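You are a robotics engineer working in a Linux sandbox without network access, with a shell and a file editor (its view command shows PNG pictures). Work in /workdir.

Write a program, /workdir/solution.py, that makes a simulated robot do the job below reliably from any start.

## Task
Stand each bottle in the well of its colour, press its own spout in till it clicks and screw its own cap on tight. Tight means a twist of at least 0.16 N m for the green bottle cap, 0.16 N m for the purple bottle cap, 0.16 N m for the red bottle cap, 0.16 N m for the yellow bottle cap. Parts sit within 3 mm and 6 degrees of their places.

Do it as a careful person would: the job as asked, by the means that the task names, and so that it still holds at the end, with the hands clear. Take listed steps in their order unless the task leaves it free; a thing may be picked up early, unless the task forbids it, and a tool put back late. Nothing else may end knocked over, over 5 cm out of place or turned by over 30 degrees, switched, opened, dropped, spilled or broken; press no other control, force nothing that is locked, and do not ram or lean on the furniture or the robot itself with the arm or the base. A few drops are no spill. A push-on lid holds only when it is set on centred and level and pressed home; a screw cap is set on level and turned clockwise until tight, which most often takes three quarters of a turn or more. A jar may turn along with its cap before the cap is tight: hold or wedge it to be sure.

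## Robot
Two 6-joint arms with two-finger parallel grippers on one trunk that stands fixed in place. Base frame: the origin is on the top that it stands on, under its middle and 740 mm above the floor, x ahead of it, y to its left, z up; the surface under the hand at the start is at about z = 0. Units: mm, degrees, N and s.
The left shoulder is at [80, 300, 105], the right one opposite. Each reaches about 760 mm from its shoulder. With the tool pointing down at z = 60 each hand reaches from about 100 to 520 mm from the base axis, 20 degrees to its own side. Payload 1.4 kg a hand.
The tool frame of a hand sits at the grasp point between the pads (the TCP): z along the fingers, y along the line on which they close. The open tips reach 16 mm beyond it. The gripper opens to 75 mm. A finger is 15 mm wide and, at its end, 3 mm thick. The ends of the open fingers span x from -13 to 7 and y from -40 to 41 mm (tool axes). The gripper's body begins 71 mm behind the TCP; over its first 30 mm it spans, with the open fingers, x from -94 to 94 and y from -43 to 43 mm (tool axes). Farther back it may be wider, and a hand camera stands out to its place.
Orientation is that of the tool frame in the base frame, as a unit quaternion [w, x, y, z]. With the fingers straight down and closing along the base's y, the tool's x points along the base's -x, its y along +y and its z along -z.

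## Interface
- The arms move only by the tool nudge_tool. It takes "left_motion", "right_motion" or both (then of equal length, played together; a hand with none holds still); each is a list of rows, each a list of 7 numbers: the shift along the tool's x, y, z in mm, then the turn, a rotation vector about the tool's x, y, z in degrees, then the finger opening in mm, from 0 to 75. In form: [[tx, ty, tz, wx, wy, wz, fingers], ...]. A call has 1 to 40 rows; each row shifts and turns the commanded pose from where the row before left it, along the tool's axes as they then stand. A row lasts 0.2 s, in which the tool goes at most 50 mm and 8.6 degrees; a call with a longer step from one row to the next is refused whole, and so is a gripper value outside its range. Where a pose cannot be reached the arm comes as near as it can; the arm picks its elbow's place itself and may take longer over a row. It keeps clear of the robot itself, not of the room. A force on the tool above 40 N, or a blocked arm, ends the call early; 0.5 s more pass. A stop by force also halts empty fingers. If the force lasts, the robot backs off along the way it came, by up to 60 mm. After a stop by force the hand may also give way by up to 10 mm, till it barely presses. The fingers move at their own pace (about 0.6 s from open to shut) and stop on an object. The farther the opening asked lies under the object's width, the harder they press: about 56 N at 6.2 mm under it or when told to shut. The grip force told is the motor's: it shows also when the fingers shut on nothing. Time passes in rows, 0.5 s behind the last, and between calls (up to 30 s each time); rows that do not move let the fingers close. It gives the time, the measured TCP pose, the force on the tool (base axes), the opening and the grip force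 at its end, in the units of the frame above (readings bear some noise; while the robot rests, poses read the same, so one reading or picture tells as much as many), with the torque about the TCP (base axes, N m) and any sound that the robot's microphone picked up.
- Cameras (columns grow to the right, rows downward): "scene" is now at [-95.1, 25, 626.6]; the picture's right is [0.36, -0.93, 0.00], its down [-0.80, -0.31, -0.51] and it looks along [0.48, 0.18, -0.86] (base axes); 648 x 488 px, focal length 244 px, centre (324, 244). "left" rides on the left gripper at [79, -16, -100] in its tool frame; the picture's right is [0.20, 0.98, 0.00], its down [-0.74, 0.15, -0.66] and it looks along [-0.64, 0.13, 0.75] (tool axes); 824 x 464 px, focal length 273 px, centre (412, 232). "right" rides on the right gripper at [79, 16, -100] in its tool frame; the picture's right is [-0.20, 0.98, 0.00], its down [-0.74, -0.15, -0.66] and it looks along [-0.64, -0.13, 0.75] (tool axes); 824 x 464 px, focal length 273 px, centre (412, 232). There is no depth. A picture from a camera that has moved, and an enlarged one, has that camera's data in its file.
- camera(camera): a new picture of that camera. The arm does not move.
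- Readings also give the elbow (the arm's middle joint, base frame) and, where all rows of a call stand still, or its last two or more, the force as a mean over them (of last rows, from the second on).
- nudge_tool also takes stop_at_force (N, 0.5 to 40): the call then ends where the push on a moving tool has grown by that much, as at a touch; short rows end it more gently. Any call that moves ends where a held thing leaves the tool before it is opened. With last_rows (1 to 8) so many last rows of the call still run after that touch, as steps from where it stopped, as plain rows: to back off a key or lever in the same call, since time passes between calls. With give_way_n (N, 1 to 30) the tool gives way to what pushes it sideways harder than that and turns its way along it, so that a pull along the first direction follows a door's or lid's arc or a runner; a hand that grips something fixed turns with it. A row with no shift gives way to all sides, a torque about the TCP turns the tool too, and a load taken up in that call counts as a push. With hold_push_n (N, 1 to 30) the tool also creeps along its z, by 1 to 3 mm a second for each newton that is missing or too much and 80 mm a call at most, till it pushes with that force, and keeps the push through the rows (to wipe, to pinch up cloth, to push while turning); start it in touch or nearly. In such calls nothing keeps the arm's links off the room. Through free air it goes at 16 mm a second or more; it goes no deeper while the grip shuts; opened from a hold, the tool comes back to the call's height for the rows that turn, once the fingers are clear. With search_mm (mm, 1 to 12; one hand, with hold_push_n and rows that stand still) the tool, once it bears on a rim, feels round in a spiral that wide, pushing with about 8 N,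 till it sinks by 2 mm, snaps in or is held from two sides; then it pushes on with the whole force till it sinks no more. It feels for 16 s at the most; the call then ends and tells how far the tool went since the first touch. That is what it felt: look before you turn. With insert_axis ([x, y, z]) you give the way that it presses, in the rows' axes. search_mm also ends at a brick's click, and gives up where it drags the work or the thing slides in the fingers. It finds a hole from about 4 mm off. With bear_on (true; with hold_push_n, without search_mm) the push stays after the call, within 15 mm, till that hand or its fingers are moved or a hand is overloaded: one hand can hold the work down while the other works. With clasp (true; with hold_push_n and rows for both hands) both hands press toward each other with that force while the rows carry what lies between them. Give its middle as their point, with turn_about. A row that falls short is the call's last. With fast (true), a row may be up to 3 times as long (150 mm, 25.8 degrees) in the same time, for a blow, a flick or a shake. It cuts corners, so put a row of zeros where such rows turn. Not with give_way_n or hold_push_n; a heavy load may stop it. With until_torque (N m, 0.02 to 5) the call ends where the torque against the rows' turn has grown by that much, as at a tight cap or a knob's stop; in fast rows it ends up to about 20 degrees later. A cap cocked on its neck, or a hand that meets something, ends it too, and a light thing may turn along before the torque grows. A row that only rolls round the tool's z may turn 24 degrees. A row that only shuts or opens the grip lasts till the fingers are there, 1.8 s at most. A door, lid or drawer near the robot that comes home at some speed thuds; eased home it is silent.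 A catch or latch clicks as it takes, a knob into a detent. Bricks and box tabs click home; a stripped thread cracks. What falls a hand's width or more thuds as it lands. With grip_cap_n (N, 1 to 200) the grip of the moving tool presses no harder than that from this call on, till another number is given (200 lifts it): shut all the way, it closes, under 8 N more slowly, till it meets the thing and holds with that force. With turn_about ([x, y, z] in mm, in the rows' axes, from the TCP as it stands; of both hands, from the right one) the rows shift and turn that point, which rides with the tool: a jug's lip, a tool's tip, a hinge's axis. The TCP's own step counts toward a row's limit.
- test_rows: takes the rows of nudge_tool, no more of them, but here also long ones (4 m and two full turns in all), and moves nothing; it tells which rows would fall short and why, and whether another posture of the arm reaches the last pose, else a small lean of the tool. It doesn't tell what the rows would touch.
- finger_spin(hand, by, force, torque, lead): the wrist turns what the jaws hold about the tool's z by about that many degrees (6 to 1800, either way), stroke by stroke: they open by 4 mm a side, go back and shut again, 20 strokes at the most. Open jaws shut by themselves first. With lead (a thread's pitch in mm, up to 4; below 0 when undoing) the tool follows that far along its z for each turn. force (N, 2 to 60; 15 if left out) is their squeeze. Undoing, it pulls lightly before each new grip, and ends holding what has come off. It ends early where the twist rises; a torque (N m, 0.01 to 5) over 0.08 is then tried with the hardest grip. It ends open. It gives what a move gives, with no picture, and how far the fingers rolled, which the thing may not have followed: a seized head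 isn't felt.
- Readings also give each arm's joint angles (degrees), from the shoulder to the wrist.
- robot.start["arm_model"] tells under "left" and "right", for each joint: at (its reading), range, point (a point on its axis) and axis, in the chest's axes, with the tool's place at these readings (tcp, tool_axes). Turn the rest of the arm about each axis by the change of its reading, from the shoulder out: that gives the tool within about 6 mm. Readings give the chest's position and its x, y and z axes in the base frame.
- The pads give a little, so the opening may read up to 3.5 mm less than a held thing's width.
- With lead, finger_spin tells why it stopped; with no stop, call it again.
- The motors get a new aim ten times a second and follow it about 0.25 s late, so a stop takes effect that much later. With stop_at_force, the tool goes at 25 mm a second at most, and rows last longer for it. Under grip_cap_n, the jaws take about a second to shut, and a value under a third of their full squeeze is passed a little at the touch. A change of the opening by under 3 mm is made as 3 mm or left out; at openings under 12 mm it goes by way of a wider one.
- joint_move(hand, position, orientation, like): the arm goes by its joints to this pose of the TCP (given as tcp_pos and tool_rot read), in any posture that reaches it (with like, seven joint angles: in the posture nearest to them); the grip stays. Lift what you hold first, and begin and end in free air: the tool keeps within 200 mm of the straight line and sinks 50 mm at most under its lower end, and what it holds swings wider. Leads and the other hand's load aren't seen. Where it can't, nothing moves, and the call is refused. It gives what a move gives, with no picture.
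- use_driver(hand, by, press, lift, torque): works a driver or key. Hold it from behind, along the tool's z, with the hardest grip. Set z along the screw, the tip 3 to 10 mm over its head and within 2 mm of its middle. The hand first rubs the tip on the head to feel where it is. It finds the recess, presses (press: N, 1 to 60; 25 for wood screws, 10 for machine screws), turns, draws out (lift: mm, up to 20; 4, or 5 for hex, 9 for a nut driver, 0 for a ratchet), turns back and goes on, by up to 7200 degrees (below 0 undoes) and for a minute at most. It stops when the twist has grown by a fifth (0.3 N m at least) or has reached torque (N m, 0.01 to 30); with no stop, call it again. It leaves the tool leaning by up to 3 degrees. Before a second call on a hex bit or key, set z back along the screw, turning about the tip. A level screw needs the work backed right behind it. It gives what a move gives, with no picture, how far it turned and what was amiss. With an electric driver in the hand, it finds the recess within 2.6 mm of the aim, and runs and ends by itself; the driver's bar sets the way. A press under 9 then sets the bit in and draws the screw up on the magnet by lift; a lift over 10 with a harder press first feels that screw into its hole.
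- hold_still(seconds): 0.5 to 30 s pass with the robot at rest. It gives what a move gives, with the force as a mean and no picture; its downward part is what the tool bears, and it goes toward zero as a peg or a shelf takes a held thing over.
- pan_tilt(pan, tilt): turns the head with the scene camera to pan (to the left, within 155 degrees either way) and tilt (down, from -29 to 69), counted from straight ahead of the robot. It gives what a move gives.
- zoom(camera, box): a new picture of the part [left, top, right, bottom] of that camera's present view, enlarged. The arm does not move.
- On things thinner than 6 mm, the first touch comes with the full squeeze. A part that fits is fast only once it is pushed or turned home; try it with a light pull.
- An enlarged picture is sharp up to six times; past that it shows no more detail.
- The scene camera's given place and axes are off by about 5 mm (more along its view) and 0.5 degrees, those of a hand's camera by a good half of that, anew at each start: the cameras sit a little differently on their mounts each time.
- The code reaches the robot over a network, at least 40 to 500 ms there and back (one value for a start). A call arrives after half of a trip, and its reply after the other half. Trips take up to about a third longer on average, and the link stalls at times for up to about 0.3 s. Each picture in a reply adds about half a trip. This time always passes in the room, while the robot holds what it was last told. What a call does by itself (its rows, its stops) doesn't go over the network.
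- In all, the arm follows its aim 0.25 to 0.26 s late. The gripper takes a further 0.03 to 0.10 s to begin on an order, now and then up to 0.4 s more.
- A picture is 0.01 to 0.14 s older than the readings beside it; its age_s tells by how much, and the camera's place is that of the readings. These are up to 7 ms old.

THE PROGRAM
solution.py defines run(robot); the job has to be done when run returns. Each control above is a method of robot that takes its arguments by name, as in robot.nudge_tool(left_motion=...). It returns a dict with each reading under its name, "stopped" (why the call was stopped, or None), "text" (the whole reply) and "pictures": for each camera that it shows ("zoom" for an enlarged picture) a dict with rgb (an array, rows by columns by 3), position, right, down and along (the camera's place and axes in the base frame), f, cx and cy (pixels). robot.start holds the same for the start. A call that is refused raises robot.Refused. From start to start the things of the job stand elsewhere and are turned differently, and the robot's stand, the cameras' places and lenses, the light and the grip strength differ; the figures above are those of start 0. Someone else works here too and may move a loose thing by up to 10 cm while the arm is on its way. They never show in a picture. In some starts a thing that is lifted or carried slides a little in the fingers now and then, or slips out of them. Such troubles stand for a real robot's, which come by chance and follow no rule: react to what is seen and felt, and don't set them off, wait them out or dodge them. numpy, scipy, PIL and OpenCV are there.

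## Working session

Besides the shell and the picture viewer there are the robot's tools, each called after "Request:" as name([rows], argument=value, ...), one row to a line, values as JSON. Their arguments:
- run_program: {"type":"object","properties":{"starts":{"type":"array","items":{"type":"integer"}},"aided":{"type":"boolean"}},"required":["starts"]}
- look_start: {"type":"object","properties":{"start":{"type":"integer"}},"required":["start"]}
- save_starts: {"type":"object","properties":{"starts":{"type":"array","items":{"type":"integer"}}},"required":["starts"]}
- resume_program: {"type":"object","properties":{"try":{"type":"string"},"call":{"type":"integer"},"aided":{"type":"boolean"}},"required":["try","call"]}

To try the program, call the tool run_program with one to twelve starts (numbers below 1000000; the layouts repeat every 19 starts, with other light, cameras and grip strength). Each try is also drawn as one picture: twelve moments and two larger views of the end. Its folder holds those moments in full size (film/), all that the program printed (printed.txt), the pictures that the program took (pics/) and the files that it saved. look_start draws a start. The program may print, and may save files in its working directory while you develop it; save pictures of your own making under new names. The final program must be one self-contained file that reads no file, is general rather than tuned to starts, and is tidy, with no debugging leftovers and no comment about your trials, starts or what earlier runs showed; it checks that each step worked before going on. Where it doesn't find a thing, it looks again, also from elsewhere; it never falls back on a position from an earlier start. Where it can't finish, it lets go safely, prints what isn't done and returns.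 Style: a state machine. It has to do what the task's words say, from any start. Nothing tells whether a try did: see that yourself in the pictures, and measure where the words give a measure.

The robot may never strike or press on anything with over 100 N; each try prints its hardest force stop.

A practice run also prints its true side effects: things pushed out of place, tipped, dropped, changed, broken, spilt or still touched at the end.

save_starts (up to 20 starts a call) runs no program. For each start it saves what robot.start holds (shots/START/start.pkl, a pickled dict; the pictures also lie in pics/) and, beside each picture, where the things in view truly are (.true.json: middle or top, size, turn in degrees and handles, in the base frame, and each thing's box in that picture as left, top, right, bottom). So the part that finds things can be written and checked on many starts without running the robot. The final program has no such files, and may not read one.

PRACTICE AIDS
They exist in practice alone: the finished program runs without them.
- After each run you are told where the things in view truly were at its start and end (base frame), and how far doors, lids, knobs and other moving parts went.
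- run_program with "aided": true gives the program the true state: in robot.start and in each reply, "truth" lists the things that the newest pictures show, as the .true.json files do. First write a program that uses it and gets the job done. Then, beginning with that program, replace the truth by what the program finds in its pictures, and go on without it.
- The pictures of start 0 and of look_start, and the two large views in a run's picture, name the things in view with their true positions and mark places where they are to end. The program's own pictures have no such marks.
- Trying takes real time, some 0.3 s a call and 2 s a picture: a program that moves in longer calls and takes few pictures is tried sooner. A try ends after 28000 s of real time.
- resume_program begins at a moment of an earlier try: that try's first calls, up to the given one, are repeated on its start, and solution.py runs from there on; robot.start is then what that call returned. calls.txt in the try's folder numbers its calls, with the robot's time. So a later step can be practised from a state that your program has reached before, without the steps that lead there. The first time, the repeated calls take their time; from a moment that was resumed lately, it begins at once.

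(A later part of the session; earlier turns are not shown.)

```bash
cd /workdir; cat src/10_geometry.py src/20_things.py src/60_planner.py
```

```text
"""Stands four bottles in their wells, presses their spouts in and screws their caps on.

Lengths are in mm, angles in degrees. Poses are 4 x 4 matrices, and most functions take
whole stacks of them.
"""
from itertools import permutations

import cv2
import numpy as np
from scipy.sparse.csgraph import dijkstra
from scipy.spatial.transform import Rotation

RNG = np.random.default_rng(0)


class Trouble(Exception):
    """A step did not work out."""


# ---------------------------------------------------------------- poses and kinematics

X, Y, Z = range(3)


def shift(x=0.0, y=0.0, z=0.0):
    xyz = np.stack(np.broadcast_arrays(x, y, z), -1)
    pose = np.tile(np.eye(4), xyz.shape[:-1] + (1, 1))
    pose[..., :3, 3] = xyz
    return pose


def turn(axis, degrees):
    angle = np.radians(degrees)
    i, j = (axis + 1) % 3, (axis + 2) % 3
    pose = np.tile(np.eye(4), np.shape(angle) + (1, 1))
    pose[..., i, i] = pose[..., j, j] = np.cos(angle)
    pose[..., j, i], pose[..., i, j] = np.sin(angle), -np.sin(angle)
    return pose


def make_pose(rotation, position):
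    pose = shift(*np.transpose(position))
    pose[..., :3, :3] = rotation.as_matrix()
    return pose


def twist(step):
    """The pose for a shift and a rotation vector."""
    return make_pose(Rotation.from_rotvec(step[..., 3:], degrees=True), step[..., :3])


def untwist(pose):
    rotation = Rotation.from_matrix(pose[..., :3, :3]).as_rotvec(degrees=True)
    return np.concatenate([pose[..., :3, 3], rotation], -1)


def nudged(pose, step, pivot):
    """The pose after a step in the axes of its parent frame, turning about the pivot."""
    return shift(*pivot) @ twist(step) @ shift(*-pivot) @ pose


def inv(pose):
    return np.linalg.inv(pose)


def apply(pose, points):
    points = np.asarray(points, float)
    moved = np.atleast_2d(points) @ np.swapaxes(pose[..., :3, :3], -1, -2) + pose[..., None, :3, 3]
    return moved[..., 0, :] if points.ndim == 1 else moved


def norm(vectors):
    return np.linalg.norm(vectors, axis=-1)


def tilt(pose):
    """The angle between a pose's z and the vertical."""
    return np.degrees(np.arccos(np.clip(pose[..., 2, 2], -1, 1)))


def grid(*axes):
    """All combinations of the given values, one to a row."""
    return np.stack(np.meshgrid(*axes, indexing='ij'), -1).reshape(-1, len(axes)).astype(float)


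def chain(q):
    """The frames of upper arm, forearm, wrist and tool in an arm's own frame."""
    q = np.moveaxis(np.asarray(q, float), -1, 0)
    upper = turn(Z, q[0]) @ shift(20) @ turn(Y, q[1])
    fore = upper @ shift(z=264) @ turn(Y, q[2])
    wrist = fore @ shift(245, 0, 60) @ turn(Y, q[3])
    tool = wrist @ shift(74) @ turn(Z, q[4]) @ turn(X, q[5]) @ shift(166.3, 0, -44) @ turn(Y, 90)
    return upper, fore, wrist, tool


def solve_chain(tool):
    """The joint angles for a tool pose in an arm's own frame; where it is too far, the elbow is straight."""
    x, y, z = np.moveaxis(apply(tool, [-44, 0, -166.3]), -1, 0)
    swing = np.degrees(np.arctan2(y, x))
    hand = turn(Z, -swing) @ tool @ turn(Y, -90)
    pitch = np.arctan2(-hand[..., 2, 0], hand[..., 0, 0])
    out, up = np.hypot(x, y) - 20 - 74 * np.cos(pitch), z + 74 * np.sin(pitch)
    span, fore = np.hypot(out, up), np.hypot(245, 60)
    span = np.clip(span, 264 - fore + 1, 264 + fore - 1e-3)
    shoulder = np.arctan2(out, up) - np.arccos((264**2 + span**2 - fore**2) / (2 * 264 * span))
    elbow = np.arccos((span**2 - 264**2 - fore**2) / (2 * 264 * fore)) - np.arctan2(245, 60)
    return np.degrees(np.stack([
        np.radians(swing), shoulder, elbow, pitch - shoulder - elbow,
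        np.arcsin(np.clip(hand[..., 1, 0], -1, 1)), np.arctan2(-hand[..., 1, 2], hand[..., 1, 1])], -1))


# ---------------------------------------------------------------- the things of the job

COLOURS = {'green': 1, 'purple': 2, 'red': 4, 'yellow': 8}      # bits of a picture's labels
PAINT, WOOD, DARK, PLAIN = 15, 16, 32, 64

RACK_TOP, WELL_FLOOR, WELL_X = 31.5, 8.0, (108.0, 36.0, -36.0, -108.0)
NECK_TOP, PLUG_LENGTH = 88.0, 9.7
RESTS_AT = {'bottle': 0.0, 'spout': 80.0, 'cap': 80.0}          # above the bottle's base, when just set on
ENDS_AT = {'bottle': 0.0, 'spout': 78.3, 'cap': 71.0}           # and when pressed or screwed home
WAY_IN = {'bottle': 23.5, 'spout': 8.0, 'cap': 31.0}            # from first touch to the rest
HOME = {'bottle': 12.0, 'spout': 4.0, 'cap': 4.0}               # this near its rest it has found its way in
PITCH = 3.0                                                     # of the caps' thread
MOST_TRIES = 12                                                 # for each part
TABLE = np.array([680, 430])                                    # how far it runs from the rack's middle
WALL = 465.0                                                    # no wall is nearer behind the rack
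SHEET = turn(X, 62)                                             # the leaflet leans back


def prism(half_x, half_y, corner, low, high, taper=1.0):
    """The vertices of an upright prism with rounded corners; all corner, it is a cylinder."""
    angle = (np.arange(48) + 0.5) * np.pi / 24
    around = np.column_stack([np.cos(angle), np.sin(angle)])
    ring = np.sign(around) * [half_x - corner, half_y - corner] + corner * around
    return np.vstack([np.insert(ring, 2, low, 1), np.insert(ring * taper, 2, high, 1)])


def rod(radius, low, high, top_radius=None):
    return prism(radius, radius, radius, low, high, (top_radius or radius) / radius)


def probes(points, bits=0, normal=(0, 0, 0)):
    """Points that show these labels (0: the thing's own colour) when they face a camera."""
    return np.array([[*point, *normal, bits] for point in points], float)


def solid(half_x, half_y, low, high, corner=0.0, at=np.eye(4)):
    return at @ shift(z=(low + high) / 2), (half_x, half_y, (high - low) / 2), corner


class Shape:
    """Convex pieces that give the outline, probes to search with, and solids to keep off.

    A part's origin is the middle of its lower end, as it is when fitted.
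    """

    def __init__(self, pieces, probe_list, solids, height=0.0, radius=0.0, blinds=()):
        self.pieces, self.probes, self.solids = pieces, np.vstack(probe_list), solids
        self.height, self.radius, self.blinds = height, radius, blinds
        self.middle = np.array([0, 0, height / 2])
        self.lying = shift(z=radius) @ turn(Y, 90) @ shift(z=-height / 2)


def bottle_shape():
    marks = [probes([[0, 0, 86], [0, 0, 80]], PLAIN | DARK)]
    for side in turn(Z, [0, 90, 180, 270]):
        marks += [probes(apply(side, grid([18], [-15, 0, 15], [3, 14, 26, 65])), 0, side[:3, 0]),
                  probes(apply(side, grid([18], [-11, 11], [35])), PLAIN | DARK, side[:3, 0]),
                  probes(apply(side, grid([16], [-15, -8, 0, 8, 15], [69.5])), 0, side[:3, :3] @ [0.5, 0, 0.7])]
    return Shape([prism(18, 18, 2.4, 0, 69.5)], marks,
                 [solid(18, 18, 0, 70, 2), solid(12, 12, 70, NECK_TOP, 12)], NECK_TOP, 18,
                 blinds=[rod(13, 70, NECK_TOP + 1)])


def spout_shape():
    pieces = [np.vstack([rod(5.75, 0, 0), rod(6.75, 1, PLUG_LENGTH)]),
              rod(10.2, PLUG_LENGTH, 18.8), rod(5.75, 18.8, 32, 1.8)]
    inner = [rod(5.6, 1.2, 6)[::8], rod(9, 10.8, 17.7)[::6], rod(3.8, 22, 30.5, 1)[::12]]
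    return Shape(pieces, [probes(np.vstack(inner))],
                 [solid(7, 7, 0, 10, 7), solid(10.2, 10.2, 10, 19, 10.2), solid(4, 4, 19, 32, 4)],
                 32, 10.3)


def cap_shape():
    inner = [rod(14.5, 1.5, 42.5)[::6], rod(14.5, 15, 29)[::8], rod(6, 12, 32)[::12]]
    return Shape([np.vstack([rod(15.85, 0, 43), rod(14.85, 44, 44)])], [probes(np.vstack(inner))],
                 [solid(16, 16, 0, 44, 16)], 44, 16)


def rack_shape():
    between = (142, 72, 0, -72, -142)
    top = [probes(grid(np.linspace(-140, 140, 9), [-30], [RACK_TOP]), WOOD),
           probes(grid(between, [-15, 5, 30], [RACK_TOP]), WOOD),
           probes(grid(np.add.outer(WELL_X, [-20, 0, 20]).ravel(), [28], [RACK_TOP]), PAINT)]
    rails = [solid(144.6, 7.4, 0, RACK_TOP, at=shift(y=y)) for y in (-26.3, 26.3)]
    blocks = [solid(17.1, 33, 0, RACK_TOP, at=shift(x)) for x in between[1:-1]]
    ends = [solid(8.8, 33, 0, RACK_TOP, at=shift(x)) for x in (-135.8, 135.8)]
    return Shape([grid([-144.6, 144.6], [-33.7, 33.7], [0, RACK_TOP])], top,
                 rails + blocks + ends + [solid(168, 14, 0, WELL_FLOOR)], RACK_TOP)


def board_shape():
    top = probes(grid(np.linspace(-96, 96, 7), [-21, 21], [15]), WOOD)
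    around = probes(np.vstack([grid([-80, 0, 80], [-40, 40], [15]), grid([-115, 115], [0], [15])]), PLAIN)
    return Shape([grid([-100, 100], [-25, 25], [0, 15])], [top, around], [solid(100, 25, 0, 15)], 15)


def leaflet_shape():
    """The leaflet is known by the three racks drawn on it; its origin is under its front edge."""
    drawn = [np.linspace(start, end, 8) for start, end in (
        ([-181, 209, 0], [-88, 192, 0]), ([-51, 61, 0], [47, 46, 0]), ([85, 64, 0], [183, 64, 0]))]
    blank = [line[::2] + [0, up, 0] for line, up in zip(drawn + drawn[::2], (-20, -21, -18, 20, 18))]
    return Shape([apply(SHEET, grid([-210, 210], [0, 300], [0]))],
                 [probes(apply(SHEET, np.vstack(drawn * 2)), PAINT | WOOD),
                  probes(apply(SHEET, np.vstack(blank)), PLAIN)],
                 [solid(215, 155, -50, 4, at=SHEET @ shift(y=150)), solid(215, 60, 0, 150, at=shift(y=140))])


SHAPES = {'fingers': Shape([], [probes([[0, 0, 0]])], []),
          'bottle': bottle_shape(), 'spout': spout_shape(), 'cap': cap_shape(),
          'rack': rack_shape(), 'board': board_shape(), 'leaflet': leaflet_shape()}
TAG = grid([-23.8, 23.8], [22.3, 34.1], [10.8, 31.9])


class Thing:
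    def __init__(self, kind, colour=None):
        self.kind, self.colour, self.shape = kind, colour, SHAPES[kind]
        self.name = f'{colour} {kind}' if colour else kind
        self.bits = COLOURS.get(colour, WOOD | PAINT if kind == 'leaflet' else WOOD)
        self.tries = self.searches = 0
        self.forget()

    def forget(self):
        self.faces = [(self.shape.pieces, self.bits)]           # outlines with their labels
        self.blinds = self.shape.blinds                         # pieces that hide these
        self.pose = None                                        # None while it isn't found
        self.held = None                                        # its pose in the tool's frame
        self.seen_from = np.inf                                 # how far off the camera was that placed it
        self.evidence = 0.0                                     # for which end of a cap is open
        self.placed = False                                     # in its well, or on its bottle
        self.done = False

    @property
    def pending(self):
        return not self.done and self.tries < MOST_TRIES

    @property
    def middle(self):
        return apply(self.pose, self.shape.middle)


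# ---------------------------------------------------------------- planning

FAR = 40.0                      # clearances are not told apart beyond this
OWN_GAP = 10.0                  # the robot keeps this far from itself
INWARD = 97.0                   # swung farther in, an arm is shut in behind the head's mast
JOINT_TRAVEL = np.array([6, 5, 4, 3, 2.5, 1.2])                 # rough mm for each degree


def hand_spheres(sign, opening):
    """Spheres (x, y, z, radius) that cover a hand, in the tool's frame."""
    spheres = []
    for z in (14.6, 10, 4, -4, -14, -26, -40, -56):
        radius = np.interp(z, (-56, -15, 16), (13, 5, 1.3))
        edge = -4.3 - 0.907 * (16 - z) if z > -50 else -98
        spheres += [[x, side * (opening / 2 + radius), z, radius] for side in (1, -1)
                    for x in np.linspace(edge + 1.3 * radius, 7 - radius, 3 + (z < -20))]
    spheres += [[x, y, -76, 14] for x in (-84, -58, -32, -5) for y in (-38, 0, 38)]
    spheres += [[x, -sign * y, -107, 12] for x, y in ((10, 6), (35, 10), (60, 14))]
    camera = shift(87, -sign * 17, -109) @ turn(Z, -11.5 * sign) @ turn(Y, -41)
    spheres += [[*corner, 6.5] for corner in apply(camera, grid(*[[-7, 7]] * 3))]
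    return np.array(spheres + [[-44, 0, -108, 36], [-44, 0, -160, 40]])


LINK_SPHERES = (np.array([[0, 0, 160, 45], [0, 0, 210, 50], [0, 0, 264, 62]]),
                np.array([[60, 0, 55, 42], [125, 0, 60, 38], [185, 0, 60, 38]]),
                np.array([[0, 0, 0, 45], [74, 0, 50, 40]]))


def robot_solids():
    solids = [solid(58, 58, 0, 50, 58), solid(32, 32, 0, 700, 32)]
    for y in (300, -300):
        solids += [solid(42, 105, 0, 22, 0, shift(60, y)), solid(60, 60, 0, 140, 60, shift(65, y))]
    return solids


def skin(shape):
    """Points all over a part, as spheres without size."""
    points = [apply(at, prism(half[0], half[1], corner, -half[2] * share, half[2] * share)[3::6])
              for at, half, corner in shape.solids for share in ((1, 0.33) if half[2] > 15 else (1,))]
    return np.insert(np.vstack(points), 3, 0, 1)


class Space:
    """The room that one arm has to move in, with a part in its hand or not."""

    def __init__(self, world, arm, other_arm, changes=None, load=None):
        """`changes` gives other poses for some things, or None to leave them out."""
        self.arm, self.load = arm, load
        self.solids = [(at, np.add(half, OWN_GAP), corner + OWN_GAP) for at, half, corner in robot_solids() + other_arm]
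        for thing in world.things():
            pose = (changes or {}).get(thing, thing.pose)
            if pose is not None and thing.held is None:
                self.solids += [(pose @ at, half, corner) for at, half, corner in thing.shape.solids]
        if world.rack.pose is not None:
            self.solids.append(solid(2000, 200, 0, 2000, 0, world.rack.pose @ shift(y=-WALL - 200)))

    def distances(self, centres, radii):
        """From each sphere to the nearest solid."""
        points, radii = centres.reshape(-1, 3), np.broadcast_to(radii, centres.shape[:-1]).ravel()
        gaps = np.full(len(points), FAR)
        low, high = (points - radii[:, None] - FAR).T.copy(), (points + radii[:, None] + FAR).T.copy()
        for at, half, corner in self.solids:
            extent = np.abs(at[:3, :3]) @ half
            near = np.flatnonzero(low[Z] < at[Z, 3] + extent[Z])
            for axis in (X, Y):
                near = near[(low[axis, near] < at[axis, 3] + extent[axis]) & (high[axis, near] > at[axis, 3] - extent[axis])]
            if len(near):
                over = np.abs((points[near] - at[:3, 3]) @ at[:3, :3]) - half
                flat = over[:, :2] + corner
                aside = norm(np.maximum(flat, 0)) + np.minimum(flat.max(1), 0) - corner
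                gap = np.hypot(np.maximum(aside, 0), np.maximum(over[:, 2], 0)) + np.minimum(np.maximum(aside, over[:, 2]), 0)
                gaps[near] = np.minimum(gaps[near], gap - radii[near])
        return gaps.reshape(centres.shape[:-1])

    def clearances(self, q, opening):
< truncated lines 327-427 >
...n range(-120, 121, 10)]}
SPARE_HOLDS = {
    'bottle': [Hold(21.5, turn(Z, spin) @ pinch(height, depth, lean), SQUARE_SPINS, cost, roll=roll)
               for height, lean, roll in FAR_REACHES for depth, cost in ((10, 4), (12, 5.5), (14, 8.5), (16, 14))
               for spin in range(0, 90, 6)],
    'spout': [Hold(20.4, pinch(14.5, depth, lean), ANY_SPIN, depth / 4)
              for lean in (*FLAT_LEANS, *(FLAT_LEANS + 180), -115, -95, -80) for depth in (11, 15)]
    + [Hold(10, pinch(21.5, 15, lean), ANY_SPIN, 4) for lean in range(-30, 31, 15)]
    + [Hold(13.5, pinch(4, 12, lean), ANY_SPIN, 5) for lean in range(-150, 151, 15) if abs(lean) > 50]
    + [Hold(32, tool, ANY_SPIN, 5) for depth in (10, 14) for tool in end_pinches(32, depth)],
    'cap': [Hold(32, pinch(height, depth, lean), ANY_SPIN, depth - 8) for lean in (*FLAT_LEANS, *(FLAT_LEANS + 180))
            for height, depth in ((3, 14), (7, 11), (22, 11), (37, 11), (41, 14))]
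    + [Hold(44, turn(Z, spin) @ tool, ANY_SPIN, 3 + depth / 6 + across / 5, depth / 100)
       for depth, across in ((5, 1), (12, 1), (18, 1), (16, 7), (22, 7), (16, 11), (22, 11))
       for tool in end_pinches(44, depth, across) for spin in (0, 5, 10)]}
PRESS_HOLDS = [Hold(0, pinch(18.8, 16, lean, 3), ANY_SPIN, abs(lean - 10) / 5) for lean in range(5, 36, 5)]
SCREW_HOLDS = [Hold(32, pinch(28, 4, lean), ANY_SPIN, abs(lean - 15) / 10) for lean in range(10, 41, 5)]
RISES = np.array([0, 8, 20, 35])
SKEWS = np.array([0, -12, 12, -24, 24])                         # a part turns square as the fingers close


def hold_costs(space, poses, holds, rises=RISES, back=0.5, spares=(14, 7), most_roll=35):
    """What each hold costs at each spin, for a part at these poses, and the opening to come with."""
    tools = poses[..., None, None, :, :] @ np.array([hold.tools for hold in holds])
    roll = np.degrees(np.arcsin(np.minimum(np.abs(tools[..., Z, Y]), 1)))
    q = np.full(roll.shape + (len(rises), 6), np.nan)
    level = (roll < most_roll) & (tools[..., Z, Z] < 0.3)
    q[level] = space.arm.joints(raised(tools[level][:, None], rises, back))
    reserve = joint_reserve(q).min(-1)
    widths = np.array([[hold.width] for hold in holds]) + 0 * roll
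    costs, openings = np.full(roll.shape, np.inf), np.zeros(roll.shape)
    for width in np.unique(widths):
        for spare in spares:
            rest = (widths == width) & (reserve > 0.5) & (costs > 3)
            if rest.any():
                gap, table = (gaps.reshape(-1, len(rises)).min(1)
                              for gaps in space.clearances(q[rest].reshape(-1, 6), width + spare))
                cost = np.where((gap > 0) & (table > 0.5), 12 / spare + 8 * np.exp(-np.abs(gap) / 4), np.inf)
                openings[rest] = np.where(cost < costs[rest], width + spare, openings[rest])
                costs[rest] = np.minimum(cost, costs[rest])
    swing, yaw, wring = (q[..., 0, joint] for joint in (0, 4, 5))
    strain = (yaw / 70)**2 + (wring / 130)**2 + np.maximum(STRETCHED + 3 - q[..., 2].min(-1), 0) / 3
    strain += np.clip(-space.arm.sign * swing - INWARD, 0, 15)
    return costs + 3 * np.exp(-np.maximum(reserve, 0) / 4) + roll / 8 + np.nan_to_num(strain), openings


def lookouts(space, points, height, count, least_dip):
    """Free postures, all above a height, in which the hand's camera looks down on one of the points."""
    around = turn(Z, RNG.uniform(0, 360, count)) @ turn(X, 90 + RNG.uniform(least_dip, 90, count))
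    around = around @ turn(Z, RNG.uniform(0, 360, count))
    aside = turn(X, RNG.uniform(-28, -10, count)) @ turn(Y, RNG.uniform(-20, 20, count))
    cameras = shift(*RNG.choice(points, count).T) @ around @ shift(z=-RNG.uniform(150, 330, count)) @ aside
    q = space.arm.joints(cameras @ inv(space.arm.mount))
    q = q[(joint_reserve(q) > 3) & (space.arm.sign * q[:, 0] > -INWARD)]
    return q[(np.transpose(space.clearances(q, OPEN)) > (35, height)).all(1)] if len(q) else q


class Move:
    """A part's way in one hand: how it is taken, and where it is set down."""

    def __init__(self, cost, part, arm, hold, tool, opening):
        self.cost, self.part, self.arm, self.hold, self.tool, self.opening = cost, part, arm, hold, tool, opening
        self.origin, self.goal = part.pose, None                # no goal stands for the part's own place
        self.drop = 0                                           # how far above its goal it is let go
        self.troubles = 0


def cheapest(moves):
    return min((move for move in moves if move and move.cost < np.inf), key=lambda move: move.cost, default=None)


class Planner:
    """Chooses what to move next, with which arm and hold."""

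    def __init__(self, world, arms):
        self.world, self.arms = world, arms
        self.failed = []                                        # moves that did not work out

    @property
    def able(self):
        return [arm for arm in self.arms if arm.calibrated]

    def other(self, arm):
        return self.arms[1 - self.arms.index(arm)]

    def space(self, arm, changes=None, load=None, now=False):
        """The arm's room, with the other arm where it is now or else parked."""
        other = self.other(arm)
        return Space(self.world, arm, other.solids(other.q if now else other.parking), changes, load)

    def parking(self, arm):
        """The folded posture farthest out that leaves enough room."""
        return arm.parkings[np.minimum(self.space(arm).gaps(arm.parkings, OPEN), 15).argmax()]

    def filled_rack(self):
        return {bottle: self.world.seat(bottle) for bottle in self.world.of_kind('bottle') if not bottle.placed}

    def picks(self, arm, part, holds, changes=None, skews=SKEWS[:1], like=None):
        """The best way to take the part with each of the holds; one like a given move is preferred."""
        changes = changes or {}
        poses = shift(*part.middle) @ turn(Z, skews) @ shift(*-part.middle) @ part.pose
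        costs, openings = hold_costs(self.space(arm, {**changes, part: None}), poses[:1], holds)
        if len(skews) > 1:
            more = hold_costs(self.space(arm, changes), poses[1:], holds, spares=(16, 24))
            askew = np.outer(np.abs(skews[1:]), [hold.skew_cost for hold in holds])[..., None]
            costs, openings = np.vstack([costs, more[0] + askew]), np.vstack([openings, more[1]])
        tools = poses[:, None, None] @ np.array([hold.tools for hold in holds])
        for move in self.failed:
            if move.part is part and move.arm is arm:
                costs += 3 * (norm((tools - move.tool)[..., :3, :3]).max(-1) < 0.3) * (norm(tools[..., :3, 3] - move.tool[:3, 3]) < 15)
        if like:
            costs += np.minimum(8 * norm((tools - like.tool)[..., :3, :3]).max(-1), 2)
        moves = []
        for i, hold in enumerate(holds):
            skew, spin = np.unravel_index(costs[:, i].argmin(), costs[:, i].shape)
            moves.append(Move(costs[skew, i, spin] + hold.cost, part, arm, hold, tools[skew, i, spin], openings[skew, i, spin]))
        return moves

    def any_picks(self, part, changes=None):
        """Ways to take the part at all, the best first."""
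        moves = []
        for holds, skews in ((HOLDS[part.kind], SKEWS[:1]), (HOLDS[part.kind] + SPARE_HOLDS[part.kind], SKEWS)):
            if not moves or moves[0].cost > 6:
                moves = sorted((move for arm in self.able for move in self.picks(arm, part, holds, changes, skews)
                                if move.cost < np.inf), key=lambda move: move.cost)
        return moves

    def seat_costs(self, arm, part, holds, changes=None):
        """What it costs to fit the part with each hold at each spin, and the opening to leave with."""
        rises = np.linspace(0, WAY_IN[part.kind] + 12, 5)
        return hold_costs(self.space(arm, {**(changes or {}), part: None}), self.world.seat(part), holds, rises, 0)

    def direct(self, part, like=None):
        """The best move that brings the part straight to its place."""
        if self.world.in_the_way(part):
            return None
        holds, moves = HOLDS[part.kind], []
        for arm in [like.arm] if like else self.able:
            seat_costs = self.seat_costs(arm, part, holds)[0].min(1)
            holds_left = [hold for hold, cost in zip(holds, seat_costs) if cost < np.inf]
            if holds_left:
                for move, cost in zip(self.picks(arm, part, holds_left, skews=SKEWS[:3], like=like), seat_costs[seat_costs < np.inf]):
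                    move.cost += cost
                    moves.append(move)
        return cheapest(moves)

    def spots(self, part):
        """Free poses on the table to lay a part down in, each with the cost of fitting it from there."""
        rests = turn(Z, np.arange(0, 90, 15)) if part.kind == 'bottle' else np.vstack(
            [turn(Z, np.arange(0, 360, 30)) @ part.shape.lying, [np.eye(4)] * 2])
        places = self.world.rack.pose @ shift(*RNG.uniform((-280, -200), (280, 200), (1200, 2)).T)
        changes = {part: None}
        room = self.space(self.arms[0], changes).distances(places[:, :3, 3] + [0, 0, 15], 45)
        poses = places[np.argsort(-np.minimum(room, 20), kind='stable')[:min(400, (room > 0).sum())]]
        poses = poses @ RNG.choice(rests, len(poses))
        changes = {**self.filled_rack(), part: None}
        costs = 25 + norm(poses[:, :2, 3] - self.world.rack.pose[:2, 3] / 2) / 30
        for arm in self.able:
            holds = HOLDS[part.kind]
            seat_costs = self.seat_costs(arm, part, holds, changes)[0].min(1) + [hold.cost for hold in holds]
            best = [i for i in np.argsort(seat_costs)[:10] if seat_costs[i] < np.inf]
            if best:
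                picks = hold_costs(self.space(arm, changes), poses, [holds[i] for i in best], spares=(14,), most_roll=10)[0]
                costs = np.minimum(costs, (picks.min(2) + seat_costs[best]).min(1))
        return poses, costs + 2 * (part.kind == 'spout') * (tilt(poses) < 1)

    def best_spot(self, arm, part, hold, spots):
        poses, costs = spots
        costs = costs + hold_costs(self.space(arm, {part: None}), poses, [hold], spares=(10,), most_roll=27)[0].min((1, 2))
        return costs.min(), poses[costs.argmin()]

    def unloading(self, move, hold):
        """Where to lay down a part as it is truly held, and from how high: as planned, else elsewhere."""
        choices = [] if move.goal is None else [(move.goal[None], np.zeros(1))]
        choices.append(self.spots(move.part))
        for drop in range(0, 16, 3):
            for poses, costs in choices:
                cost, pose = self.best_spot(move.arm, move.part, hold, (shift(z=drop) @ poses, costs))
                if cost < np.inf:
                    return shift(z=-drop) @ pose, drop
        return move.origin, 0

    def staged(self, part):
        """The best move that lays the part down where it is easier to take."""
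        moves = self.any_picks(part)
        moves = moves[:6] + moves[6::max(1, len(moves) // 8)]
        spots = moves and self.spots(part)
        for move in moves:
            cost, move.goal = self.best_spot(move.arm, part, move.hold, spots)
            move.cost += cost
        return cheapest(moves)

    def revised(self, old):
        """The move planned again, for the same hand, with its part where it is now."""
        if old.goal is None:
            return self.direct(old.part, old)
        move = cheapest(self.picks(old.arm, old.part, [old.hold], skews=SKEWS, like=old))
        if move and move.cost < 14:
            move.goal = old.goal
        else:
            move = self.staged(old.part)
        return move if move and move.arm is old.arm else None

    def hopeful(self, part):
        """A move for a part that seems just out of reach, if it were nearer. The hand's look will tell."""
        if self.any_picks(part):
            return None
        pose = part.pose
        way = min(((arm.base - pose)[:2, 3] for arm in self.able), key=norm)
        part.pose = shift(*12 * way / norm(way)) @ pose
        move, part.pose = self.staged(part), pose
        return move

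    def pressing(self, spout):
        """The best way to come down on a spout's flange from above."""
        moves = []
        for arm in self.able:
            costs, _ = hold_costs(self.space(arm, {spout: None}), spout.pose, PRESS_HOLDS, RISES[:3], 0, (13,))
            for hold, row in zip(PRESS_HOLDS, costs):
                moves.append(Move(row.min() + hold.cost + arm.parked, spout, arm, hold,
                                  spout.pose @ hold.tools[row.argmin()], 13))
        return cheapest(moves)

    def screwing(self, cap):
        """The best way to turn a cap in strokes; the move's tool is at the start of one."""
        moves = []
        for arm in self.able:
            costs, _ = hold_costs(self.space(arm, {cap: None}), cap.pose, SCREW_HOLDS, np.array([-10, 6, 22]), 0, (12,))
            for steps in (2, 3, 4, 6, 8, 10, 12):
                worst = np.max([np.roll(costs, step, 1) for step in range(steps + 1)], 0)
                for hold, row in zip(SCREW_HOLDS, worst):
                    moves.append(Move(row.min() + hold.cost + arm.parked + 24 / steps, cap, arm, hold,
                                      cap.pose @ hold.tools[row.argmin()], 44))
                    moves[-1].stroke = steps * ANY_SPIN[1]
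        return cheapest(moves)

    def hemmed_in(self, part):
        """Whether the part will be much harder to take once the bottles stand in the rack."""
        later = cheapest(self.any_picks(part, self.filled_rack()))
        if later and later.cost < 7:
            return False
        now = cheapest(self.any_picks(part))
        return now and (not later or later.cost > now.cost + 2)

    def choose(self, parts):
        """The next move toward fitting one of these parts, or None."""
        loose = [part for part in self.world.parts.values() if part.pose is not None and part.pending and not part.placed]
        for part in loose if parts[0].kind == 'bottle' else ():
            if part.kind != 'bottle' and self.hemmed_in(part) and (move := self.staged(part)):
                return move
        move = cheapest(self.direct(part) for part in parts)
        if move and move.cost < 18:
            return move
        for part in parts:
            staged = None if self.world.in_the_way(part) else self.staged(part)
            if staged and (not move or part is move.part and staged.cost < move.cost):
                return staged
        if move:
            return move
        places = np.array([part.middle for part in parts] + [self.world.seat(part)[:3, 3] for part in parts])
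        distances = {other: norm((places - other.middle)[:, :2]).min() for other in loose if other.tries < 3}
        blockers = [other for other in sorted(distances, key=distances.get) if distances[other] < 110]
        return next(filter(None, map(self.staged, blockers)), None) or next(filter(None, map(self.hopeful, parts)), None)
```

```bash
cd /workdir; cat src/40_world.py src/50_arm.py
```

```text
# ---------------------------------------------------------------- what is where

def flipped(part, pose):
    """The same outline with the two ends changed over."""
    return pose @ shift(z=part.shape.height) @ turn(X, 180)


class World:
    def __init__(self):
        self.rack, self.board, self.leaflet = Thing('rack'), Thing('board'), Thing('leaflet')
        self.parts = {(kind, colour): Thing(kind, colour)
                      for kind in ('bottle', 'cap', 'spout') for colour in COLOURS}
        self.wells = {}

    def things(self):
        return [thing for thing in (self.rack, self.board, self.leaflet, *self.parts.values())
                if thing.pose is not None]

    def missing(self):
        return [thing for thing in (self.rack, self.leaflet, *self.parts.values()) if thing.pose is None]

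    def of_kind(self, kind):
        return [self.parts[kind, colour] for colour in COLOURS]

    def due(self):
        """The parts whose turn it is: the bottles, then their spouts, then their caps."""
        colours = list(COLOURS)
        for kind in ('bottle', 'spout', 'cap'):
            parts = [self.parts[kind, colour] for colour in colours]
            if any(part.pending and (part.pose is not None or part.searches < 3) for part in parts):
                return [part for part in parts if part.pending]
            colours = [part.colour for part in parts if part.done]
        return []

    def seat(self, part):
        """The pose in which a part comes to rest at its place, before it is pressed or screwed."""
        bottle = self.parts['bottle', part.colour]
        base = bottle.pose if bottle.placed and part is not bottle else self.rack.pose @ self.wells[part.colour]
        return base @ shift(z=RESTS_AT[part.kind])

    def place(self, part, spin):
        """Notes that a part has gone to its place."""
        part.pose, part.placed = self.seat(part) @ spin, True
        if part.kind == 'bottle':
            sunk = RACK_TOP - WELL_FLOOR + 1
            self.wells[part.colour] = self.wells[part.colour] @ spin
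            part.faces = [([prism(18, 18, 2.4, sunk, 69.5)], part.bits)]
            part.blinds = [*part.blinds, prism(18.3, 18.3, 2.4, 0, sunk + 0.5)]
        if part.kind == 'spout':
            part.faces = [(part.shape.pieces[1:], part.bits)]

    def in_the_way(self, part):
        """Whether a loose part lies in this one's place."""
        seat = apply(self.seat(part), part.shape.middle)
        return any(other is not part and other.pose is not None and not other.placed
                   and norm((other.middle - seat)[:2]) < 35 for other in self.parts.values())

    def floor(self, point):
        """The height of what a thing at this point would rest on."""
        x, y, _ = np.abs(apply(inv(self.rack.pose), point))
        if x < 145 and y < 34:
            return WELL_FLOOR if y < 19 and np.abs(x - np.array(WELL_X)).min() < 19 else RACK_TOP
        if self.board.pose is not None and (np.abs(apply(inv(self.board.pose), point))[:2] < (100, 25)).all():
            return self.board.shape.height
        return 0.0

    def find_fixtures(self, view):
        """Finds the rack with the colours of its wells, the leaflet and the spout board."""
        labels = view.labels.copy()
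        for thing, bits, least in ((self.rack, WOOD | PAINT, 0.8), (self.leaflet, WOOD | PAINT, 0.7),
                                   (self.board, WOOD, 0.7)):
            patches = blobs(view, labels, bits, 1000) if thing.pose is None else ()
            found = [pose for pixels in patches
                     for pose in likely_poses(view, labels, thing, np.eye(4), pixels, 4000, least)]
            if found:
                thing.pose = max(found, key=lambda pose: probe_shares(view, labels, thing, pose)[0])
                if thing is not self.leaflet:
                    thing.pose = Fit(view, [(thing, thing.pose, LEVEL)], reaches=(8, 5, 3, 2, 1)).poses[0]
                if thing is self.rack:
                    self.read_tags(view)
            if thing.pose is not None:
                view.wipe(labels, thing.faces, thing.pose, 3)

    def read_tags(self, view):
        points = apply(self.rack.pose @ shift(WELL_X), grid(np.arange(-20, 21, 4), [26, 30], [RACK_TOP]))
        seen = sample(view.labels, view.project(points)[0], cv2.INTER_NEAREST)
        order = max(permutations(COLOURS), key=lambda order: sum(
            (row == COLOURS[colour]).sum() for row, colour in zip(seen, order)))
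        self.wells = {colour: shift(x, 0, WELL_FLOOR) for colour, x in zip(order, WELL_X)}
        self.rack.faces[1:] = [([TAG + [x, 0, 0]], COLOURS[colour]) for colour, x in zip(order, WELL_X)]

    def search(self, view, labels, part, pixels):
        """The best way in which the part could lie or stand to make this patch, with a mark.

        The coarser the picture, the more the usual way to rest and the last known one are favoured.
        """
        coarse = np.clip(view.project(view.cast(pixels[:1], 15)[0])[1] / view.f - 0.5, 0, 0.5)
        rests = (np.eye(4), part.shape.lying) if part.kind == 'bottle' else (part.shape.lying, np.eye(4))
        guesses = [] if part.pose is None else [(part.pose, 0.3 * coarse + 0.02)]
        for height in (0.0, WELL_FLOOR, self.board.shape.height, RACK_TOP):
            if any(self.floor(point) == height for point in view.cast(RNG.choice(pixels, 12), height + 16)):
                for rest, bonus in zip(rests, (0.3 * coarse * (height == 0), 0)):
                    poses = likely_poses(view, labels, part, shift(z=height) @ rest, pixels, 1500, 0.3)
                    guesses += [(pose, bonus) for pose in poses if self.floor(apply(pose, part.shape.middle)) == height]
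        best = 0.0, None
        for pose, bonus in guesses:
            fit = Fit(view, [(part, pose, ON_TABLE)], reaches=(3, 2, 1, 1))
            met, bare = probe_shares(view, labels, part, fit.poses[0])
            explained = covered(view, part, fit.poses[0], pixels)
            mark = fit.agreement[0] + (met + explained) / 2 - bare + bonus
            if met > 0.4 and bare < 0.25 and explained > 0.55 and fit.agreement[0] > 0.25 and mark > best[0]:
                best = mark, fit.poses[0]
        return best

    def mask_nearer(self, view, part):
        """Takes the labels out where parts on the other bottles, or these, may hide this one."""
        for other in self.parts.values():
            if other.placed and other.colour != part.colour and view.distance(other) < view.distance(part):
                view.wipe(view.labels, [([*other.shape.pieces, *other.shape.blinds], 255)], other.pose, 1.5)

    def find_on_bottle(self, view, part):
        """Sees whether a spout or cap that was given up sits on its bottle after all."""
        self.place(part, np.eye(4))
        fit = Fit(view, [(part, part.pose, ON_BOTTLE)], reaches=(3, 2, 1))
        if fit.agreement[0] < 0.45 or probe_shares(view, view.labels, part, fit.poses[0])[0] < 0.55:
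            part.forget()

    def could_be_at(self, part, point):
        on_table = (np.abs(apply(inv(self.rack.pose), point)[:2]) < TABLE).all()
        return on_table and (part.pose is None or norm(point - part.middle) < 160)

    def update(self, view, doubted=None, within=np.inf):
        """Finds the loose parts again: first where they were, else round about.

        Parts beyond the given distance are left alone. A doubted part is searched for afresh
        if all of it is in the picture, and given up if its place is bare.
        """
        labels = view.labels.copy()
        view.wipe(labels, self.rack.faces, self.rack.pose, 2)
        lost = []
        for part in self.parts.values():
            if part.pose is None and part.tries and part.kind != 'bottle' and self.parts['bottle', part.colour].placed:
                self.find_on_bottle(view, part)
            if part.pose is None or part is doubted and view.frames(part):
                lost.append(part)
            elif part.placed or view.distance(part) > within or self.confirm(view, part):
                view.wipe(labels, part.faces, part.pose, 2)
            else:
                lost.append(part)
        for part in lost:
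            unexplained = labels.copy()
            if self.leaflet.pose is not None:
                view.wipe(unexplained, self.leaflet.faces, self.leaflet.pose, 3)
            found = [self.search(view, labels, part, pixels)
                     for pixels in blobs(view, unexplained, part.bits, part.shape.radius * part.shape.height / 4)
                     if self.could_be_at(part, view.cast(pixels, part.shape.height / 2).mean(0))]
            mark, pose = max(found, key=lambda hit: hit[0], default=(0, None))
            if mark > 0.9 and self.could_be_at(part, apply(pose, part.shape.middle)):
                self.record(view, part, pose)
                view.wipe(labels, part.faces, pose, 2)
            elif part is doubted and part.pose is not None and not self.confirm(view, part):
                part.forget()

    def sight(self, view, doubt, within=0.0, rack_spread=FIXED):
        """Fits the camera together with all that is in plain sight, and keeps the poses within a distance."""
        guesses = []
        for thing in self.things():
            if thing is self.rack:
                guesses.append((thing, thing.pose, rack_spread))
            elif thing.placed and thing.kind == 'bottle':
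                guesses.append((thing, self.seat(thing), SEATED))
            elif thing.held is None and not thing.placed and thing is not self.leaflet:
                if probe_shares(view, view.labels, thing, thing.pose)[0] > 0.2:
                    guesses.append((thing, thing.pose, ON_TABLE if view.frames(thing) else CUT_OFF))
        fit = Fit(view, guesses, doubt, (3, 2, 1))
        guesses = [guess for guess, agreement in zip(guesses, fit.agreement)
                   if agreement > (0.2 if guess[0].placed or guess[0] is self.rack else 0.45)]
        fit = Fit(view, guesses, doubt, (3, 2, 1, 0.6), fit.step)
        for (thing, _, _), pose in zip(guesses, fit.poses):
            if view.distance(thing) < within:
                for part in self.parts.values():
                    if thing.placed and part.placed and part.colour == thing.colour and part is not thing:
                        part.pose = pose @ inv(thing.pose) @ part.pose
                thing.pose = pose
        return fit

    def confirm(self, view, part):
        """Whether the picture shows the part where it was, or hides that place."""
        there = probe_shares(view, view.labels, part, part.pose)[1] < 0.25
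        if not there or view.distance(part) < 1.5 * part.seen_from:
            fit = Fit(view, [(part, part.pose, ON_TABLE)], reaches=(5, 3, 2, 1))
            if fit.agreement[0] > 0.6 and probe_shares(view, view.labels, part, fit.poses[0])[0] > 0.85:
                self.record(view, part, fit.poses[0])
                return True
        return there

    def record(self, view, part, pose):
        """Notes a part's pose; which end of a cap is open rests on all the pictures of it."""
        if part.kind == 'cap':
            agrees = 0
            if part.pose is not None and norm(part.middle - apply(pose, part.shape.middle)) < 20:
                agrees = np.round(part.pose[:3, 2] @ pose[:3, 2])
            evidence = rib_contrast(view, part, pose) + agrees * min(part.evidence, 0.6)
            pose, part.evidence = (pose if evidence >= 0 else flipped(part, pose)), abs(evidence)
        part.pose = pose
        part.seen_from = view.distance(part)


# ---------------------------------------------------------------- an arm

LOWEST = np.array([-140, -30, -71, -86.5, -80, -115])           # joint limits, with some reserve
HIGHEST = np.array([140, 112, 80, 86.5, 80, 115])
STIFFNESS = np.array([80, 80, 80, 10, 10, 10])                  # of the joints, N m / rad
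STRETCHED = -60.0                                               # with a straighter elbow the arm is unsteady
FOLDED = np.array([0, -20, 12, 82, 0, 0])
SWINGS = np.array([58, 45, 30, 15, 0])                          # outward, to park a folded arm
OPEN = 75.0
MOUNT_DOUBT = np.diag([4, 4, 4, 0.3, 0.3, 0.3])**2

# How far an arm may truly be from its readings: its stand, its joints' zeros, its hand, three
# sags under its own weight, and what changes from one posture to the next.
ERROR_SPREAD = np.array([12, 12, 4, 0.6, 0.6, 1, 0.5, 1, 1, 3, 3, 3, 3, 3, 3, 1, 1, 1, 0.3, 0.7, 0.4,
                         0.5, 0.5, 0.5, 0.12, 0.12, 0.12])
STAND, ZEROS, HAND, SAG, PASSING = (slice(*ends) for ends in ((0, 6), (6, 12), (12, 18), (18, 21), (21, 27)))


def finger_pieces(width, back=-4.0):
    """The two fingers as convex pieces in the tool's frame, from their tips to z = back."""
    thick, edge = 2.7 + 0.168 * (16 - back), -4.3 - 0.907 * (16 - back)
    corners = np.array([[7, 0, 15.1], [6.1, 0, 16], [6.1, 2.7, 16], [7, 2.7, 15.1], [-4.3, 0, 16], [-4.3, 2.7, 16],
                        [7, 0, back], [7, thick, back], [edge, 0, back], [edge, thick - 1, back]])
    return [(corners + [0, width / 2, 0]) * [1, side, 1] for side in (1, -1)]


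def joint_reserve(q):
    return np.nan_to_num(np.minimum(q - LOWEST, HIGHEST - q).min(-1), nan=-99)


def raised(tools, rise, back):
    """The tool lifted, and by a share of that drawn back."""
    way = np.array([0, 0, 1]) - back * tools[..., :3, Z] * [1, 1, 0]
    return shift(*np.moveaxis(way * np.asarray(rise)[..., None], -1, 0)) @ tools


class Arm:
    """Moves one arm, and learns from its camera where its hand truly is."""

    def __init__(self, robot, side):
        self.robot, self.side = robot, side
        self.sign = 1 if side == 'left' else -1
        self.base = shift(60, 300 * self.sign, 105)
        self.note(robot.start)
        self.aim = self.reading                                 # the commanded pose
        self.aim_known = True
        self.bias = np.zeros(6)                                 # what the joints' aims must lead by
        self.opening, self.heard = OPEN, ''
        self.first_q = self.q
        self.parkings = FOLDED + np.outer(self.sign * SWINGS, np.eye(6)[0])
        self.parking = self.parkings[0]
        picture = robot.start['pictures'][side]
        self.mount = self.given_mount = inv(self.reading) @ camera_pose(picture)
        self.white = white_of(picture['rgb'])
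        self.errors, self.covariance = np.zeros(len(ERROR_SPREAD)), np.diag(ERROR_SPREAD**2)
        self.mount_known = self.calibrated = False
        self.calibrations = 0

    def note(self, reply):
        rotation = Rotation.from_quat(np.roll(reply[self.side + '_tool_rot'], -1))
        self.reply, self.reading = reply, make_pose(rotation, reply[self.side + '_tcp_pos'])

    @property
    def q(self):
        return solve_chain(inv(self.base) @ self.reading)

    @property
    def pose(self):
        return self.tool(self.q)

    @property
    def aimed_q(self):
        return solve_chain(inv(self.base) @ self.aim)

    @property
    def width(self):
        return self.reply[self.side + '_grip_width']

    @property
    def parked(self):
        return np.abs(self.q - self.parking).max() < 5

    def joint_errors(self, q, errors):
        shoulder, pitch, yaw = np.radians([q[..., 1], q[..., 1:4].sum(-1), q[..., 4]])
        sag = np.zeros_like(q)
        sag[..., [1, 3, 4]] = np.stack([np.sin(shoulder), np.cos(pitch) * np.cos(yaw), np.sin(pitch) * np.sin(yaw)], -1)
        return errors[ZEROS] + sag * np.insert(errors[SAG], [0, 1, 3], 0)

    def frames(self, q, errors=None):
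        """The true frames of upper arm, forearm, wrist and tool at these joint readings."""
        errors = self.errors if errors is None else errors
        *links, tool = self.base @ twist(errors[STAND]) @ np.array(chain(q + self.joint_errors(q, errors)))
        return *links, tool @ twist(errors[HAND] + errors[PASSING])

    def tool(self, q, errors=None):
        return self.frames(q, errors)[3]

    def solids(self, q):
        upper, fore, _, tool = self.frames(q)
        return [solid(60, 60, 0, 320, 60, upper), solid(165, 45, -40, 105, 0, fore @ shift(125)),
                solid(105, 65, -270, 18, 0, tool @ shift(-5))]

    def joints(self, pose):
        """The joint readings at which the tool truly has this pose."""
        stand, hand = self.base @ twist(self.errors[STAND]), twist(self.errors[HAND] + self.errors[PASSING])
        q = solve_chain(inv(stand) @ pose @ inv(hand))
        return q - self.joint_errors(q - self.joint_errors(q, self.errors), self.errors)

    def camera_doubt(self, q):
        """How the camera's pose depends on the arm's errors, and its covariance."""
        poses = np.array([self.tool(q, self.errors + step) @ self.mount
                          for step in np.vstack([0 * self.errors, 0.01 * np.eye(len(self.errors))])])
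        slope = untwist(poses[1:] @ inv(poses[0]))
        slope[:, :3] = poses[1:, :3, 3] - poses[0, :3, 3]
        slope = slope.T / 0.01
        return slope, slope @ self.covariance @ slope.T

    def forget_posture(self):
        self.errors[PASSING] = self.covariance[PASSING] = self.covariance[:, PASSING] = 0
        drift = 0.0002 * ERROR_SPREAD**2
        drift[PASSING] = ERROR_SPREAD[PASSING]**2
        self.covariance += np.diag(drift)

    def learn(self, fit):
        """Takes in where a picture showed the camera to be (a Kalman update)."""
        slope, doubt = self.camera_doubt(self.q)
        gain = self.covariance @ slope.T @ inv(doubt)
        self.errors += gain @ fit.step
        self.covariance -= gain @ (doubt - fit.covariance) @ gain.T

    def find_mount(self):
        """Finds how the camera sits on the hand from the fingertips' outline, if that is clear."""
        fingers = Thing('fingers')
        fingers.faces = [(finger_pieces(self.width, -25), DARK)]
        picture = take_picture(self.robot, self.side, self.mount, np.vstack(finger_pieces(self.width, 6)), 7)
        view = View(picture, self.white, self.mount)
        fits = [Fit(view, [(fingers, np.eye(4), FIXED)], MOUNT_DOUBT, (4, 3, 2, 1, 0.5, 0.5), first)
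                for first in np.vstack([np.zeros(6), 4 * np.eye(6)[:3], -4 * np.eye(6)[:3]])]
        best = max(fits, key=lambda fit: fit.agreement[0])
        if best.agreement[0] > 0.6:
            self.mount, self.mount_known = best.camera, True

    def sees(self, q, point):
        """In which of the postures the point is well within the camera's picture."""
        x, y, z = apply(inv(self.tool(q) @ self.mount), point).T
        return (np.abs(x) < 1.3 * z) & (np.abs(y) < 0.7 * z)

    def view(self, points=None, margin=0.0):
        """A picture from the hand, enlarged to the given points and a margin round them."""
        picture = take_picture(self.robot, self.side, self.pose @ self.mount, points, margin)
        self.reading = camera_pose(picture) @ inv(self.given_mount)
        view = View(picture, self.white, self.pose @ self.mount)
        view.wipe(view.labels, [(finger_pieces(self.width, -50), DARK | PLAIN)], self.pose, 1)
        return view

    def command(self, path, openings=None, **options):
        """Sends joint aims, one to a row. Says whether all rows were played."""
        poses = self.base @ chain(path)[3]
        openings = np.broadcast_to(self.opening if openings is None else openings, len(poses))
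        self.opening = float(openings[-1])
        steps = untwist(inv(np.concatenate([[self.aim], poses[:-1]])) @ poses)
        rows = np.column_stack([steps, openings]).tolist()
        for first in range(0, len(rows), 40):
            self.note(self.robot.nudge_tool(**{self.side + '_motion': rows[first:first + 40]}, **options))
            self.heard += self.reply.get('heard') or ''
            if self.reply['stopped'] or any('out of reach' in key for key in self.reply):
                self.aim, self.aim_known = self.reading, False
                return False
        self.aim = poses[-1]
        return True

    def rows_through(self, corners, pace=25.0):
        """Joint aims from the present one through the corners, at most `pace` mm apart."""
        rows = [self.aimed_q]
        for corner in corners:
            poses = chain(np.linspace(rows[-1], corner, 9))[3]
            steps = untwist(inv(poses[:-1]) @ poses[1:])
            count = 8 * max(norm(steps[:, :3]).max() / pace, norm(steps[:, 3:]).max() / 7.5)
            count = max(count, np.abs(corner - rows[-1]).max() / 7.5, 1)
            rows += list(np.linspace(rows[-1], corner, int(np.ceil(count)) + 1)[1:])
        return np.array(rows[1:])

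    def move(self, corners, pace=25.0):
        if joint_reserve(np.array(corners)).min() < -5:
            raise Trouble(f'a pose is out of the {self.side} arm\'s reach')
        if not self.command(self.rows_through(list(corners) + [corners[-1]], pace)):
            raise Trouble(f'the {self.side} arm was stopped: {self.reply["stopped"] or "out of reach"}')

    def follow(self, path):
        """Travels along a planned way, resting a moment at each corner."""
        self.bias = np.zeros(6)
        self.move(np.repeat(path, 2, 0))
        if not self.aim_known:
            goal = self.base @ chain(path[-1])[3]
            self.note(self.robot.joint_move(
                hand=self.side, position=goal[:3, 3].tolist(),
                orientation=np.roll(Rotation.from_matrix(goal[:3, :3]).as_quat(), 1).tolist()))
            self.aim, self.aim_known = goal, True

    def slide(self, goal, pace=8.0):
        """Moves the tool along a straight line."""
        start = self.tool(self.aimed_q - self.bias)
        step = untwist(inv(start) @ goal)
        if norm(step[:3]) > 90 or norm(step[3:]) > 20:
            raise Trouble(f'the {self.side} hand is not where it should be')
        shares = np.linspace(0, 1, int(norm(step[:3]) / pace) + 2)[1:]
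        self.move(self.joints(np.array([start @ twist(share * step) for share in shares])) + self.bias, 2 * pace)

    def settle(self, goal, tolerance, tries=8):
        """Works the tool onto a pose against the joints' friction, by damped least squares."""
        weights = np.array([1, 1, 1, 3, 3, 3])
        for _ in range(tries):
            miss = untwist(inv(self.pose) @ goal)
            if norm(miss[:3]) < tolerance and norm(miss[3:]) < 0.7:
                break
            slope = weights * untwist(inv(self.pose) @ self.tool(self.q + 0.01 * np.eye(6))) / 0.01
            step = np.linalg.solve(slope @ slope.T + 0.5 * np.eye(6), slope @ (weights * miss))
            self.bias = np.clip(self.bias + 0.6 * step / max(1, np.abs(step).max() / 2), -2.5, 2.5)
            self.move([self.joints(goal) + self.bias])

    def lead_for(self, q, force):
        """How far the joints' aims must lead for the tool to push with this force."""
        moved = self.tool(q + 0.01 * np.eye(6))[:, :3, 3] - self.tool(q)[:3, 3]
        return np.degrees(np.asarray(force) @ (moved.T / np.radians(0.01) / 1000) / STIFFNESS)

    def twist_about(self, point):
        """The torque that the hand feels about the vertical through a point."""
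        lever = (self.pose[:3, 3] - point) / 1000
        return self.reply[self.side + '_moment'][Z] + np.cross(lever, self.reply[self.side + '_mean force'])[Z]

    def relax(self):
        """Takes the aim back to where the hand is, so that it doesn't jump when it lets go."""
        self.bias = np.zeros(6)
        self.move([self.q])

    def lift(self):
        """Goes up from wherever the hand is, or up and back, as far as it can reach."""
        start = max(self.pose, self.tool(self.aimed_q - self.bias), key=lambda pose: pose[Z, 3])
        for rise, back in grid([35, 15], [0, 0.5, 1.5]):
            goal = raised(start, rise, back)
            if joint_reserve(self.joints(goal)) > -1.5:
                return self.slide(goal)

    def grip(self, opening, **options):
        if abs(opening - self.opening) > 2.9 or options:
            self.command([self.aimed_q] * 3, opening, **options)
```

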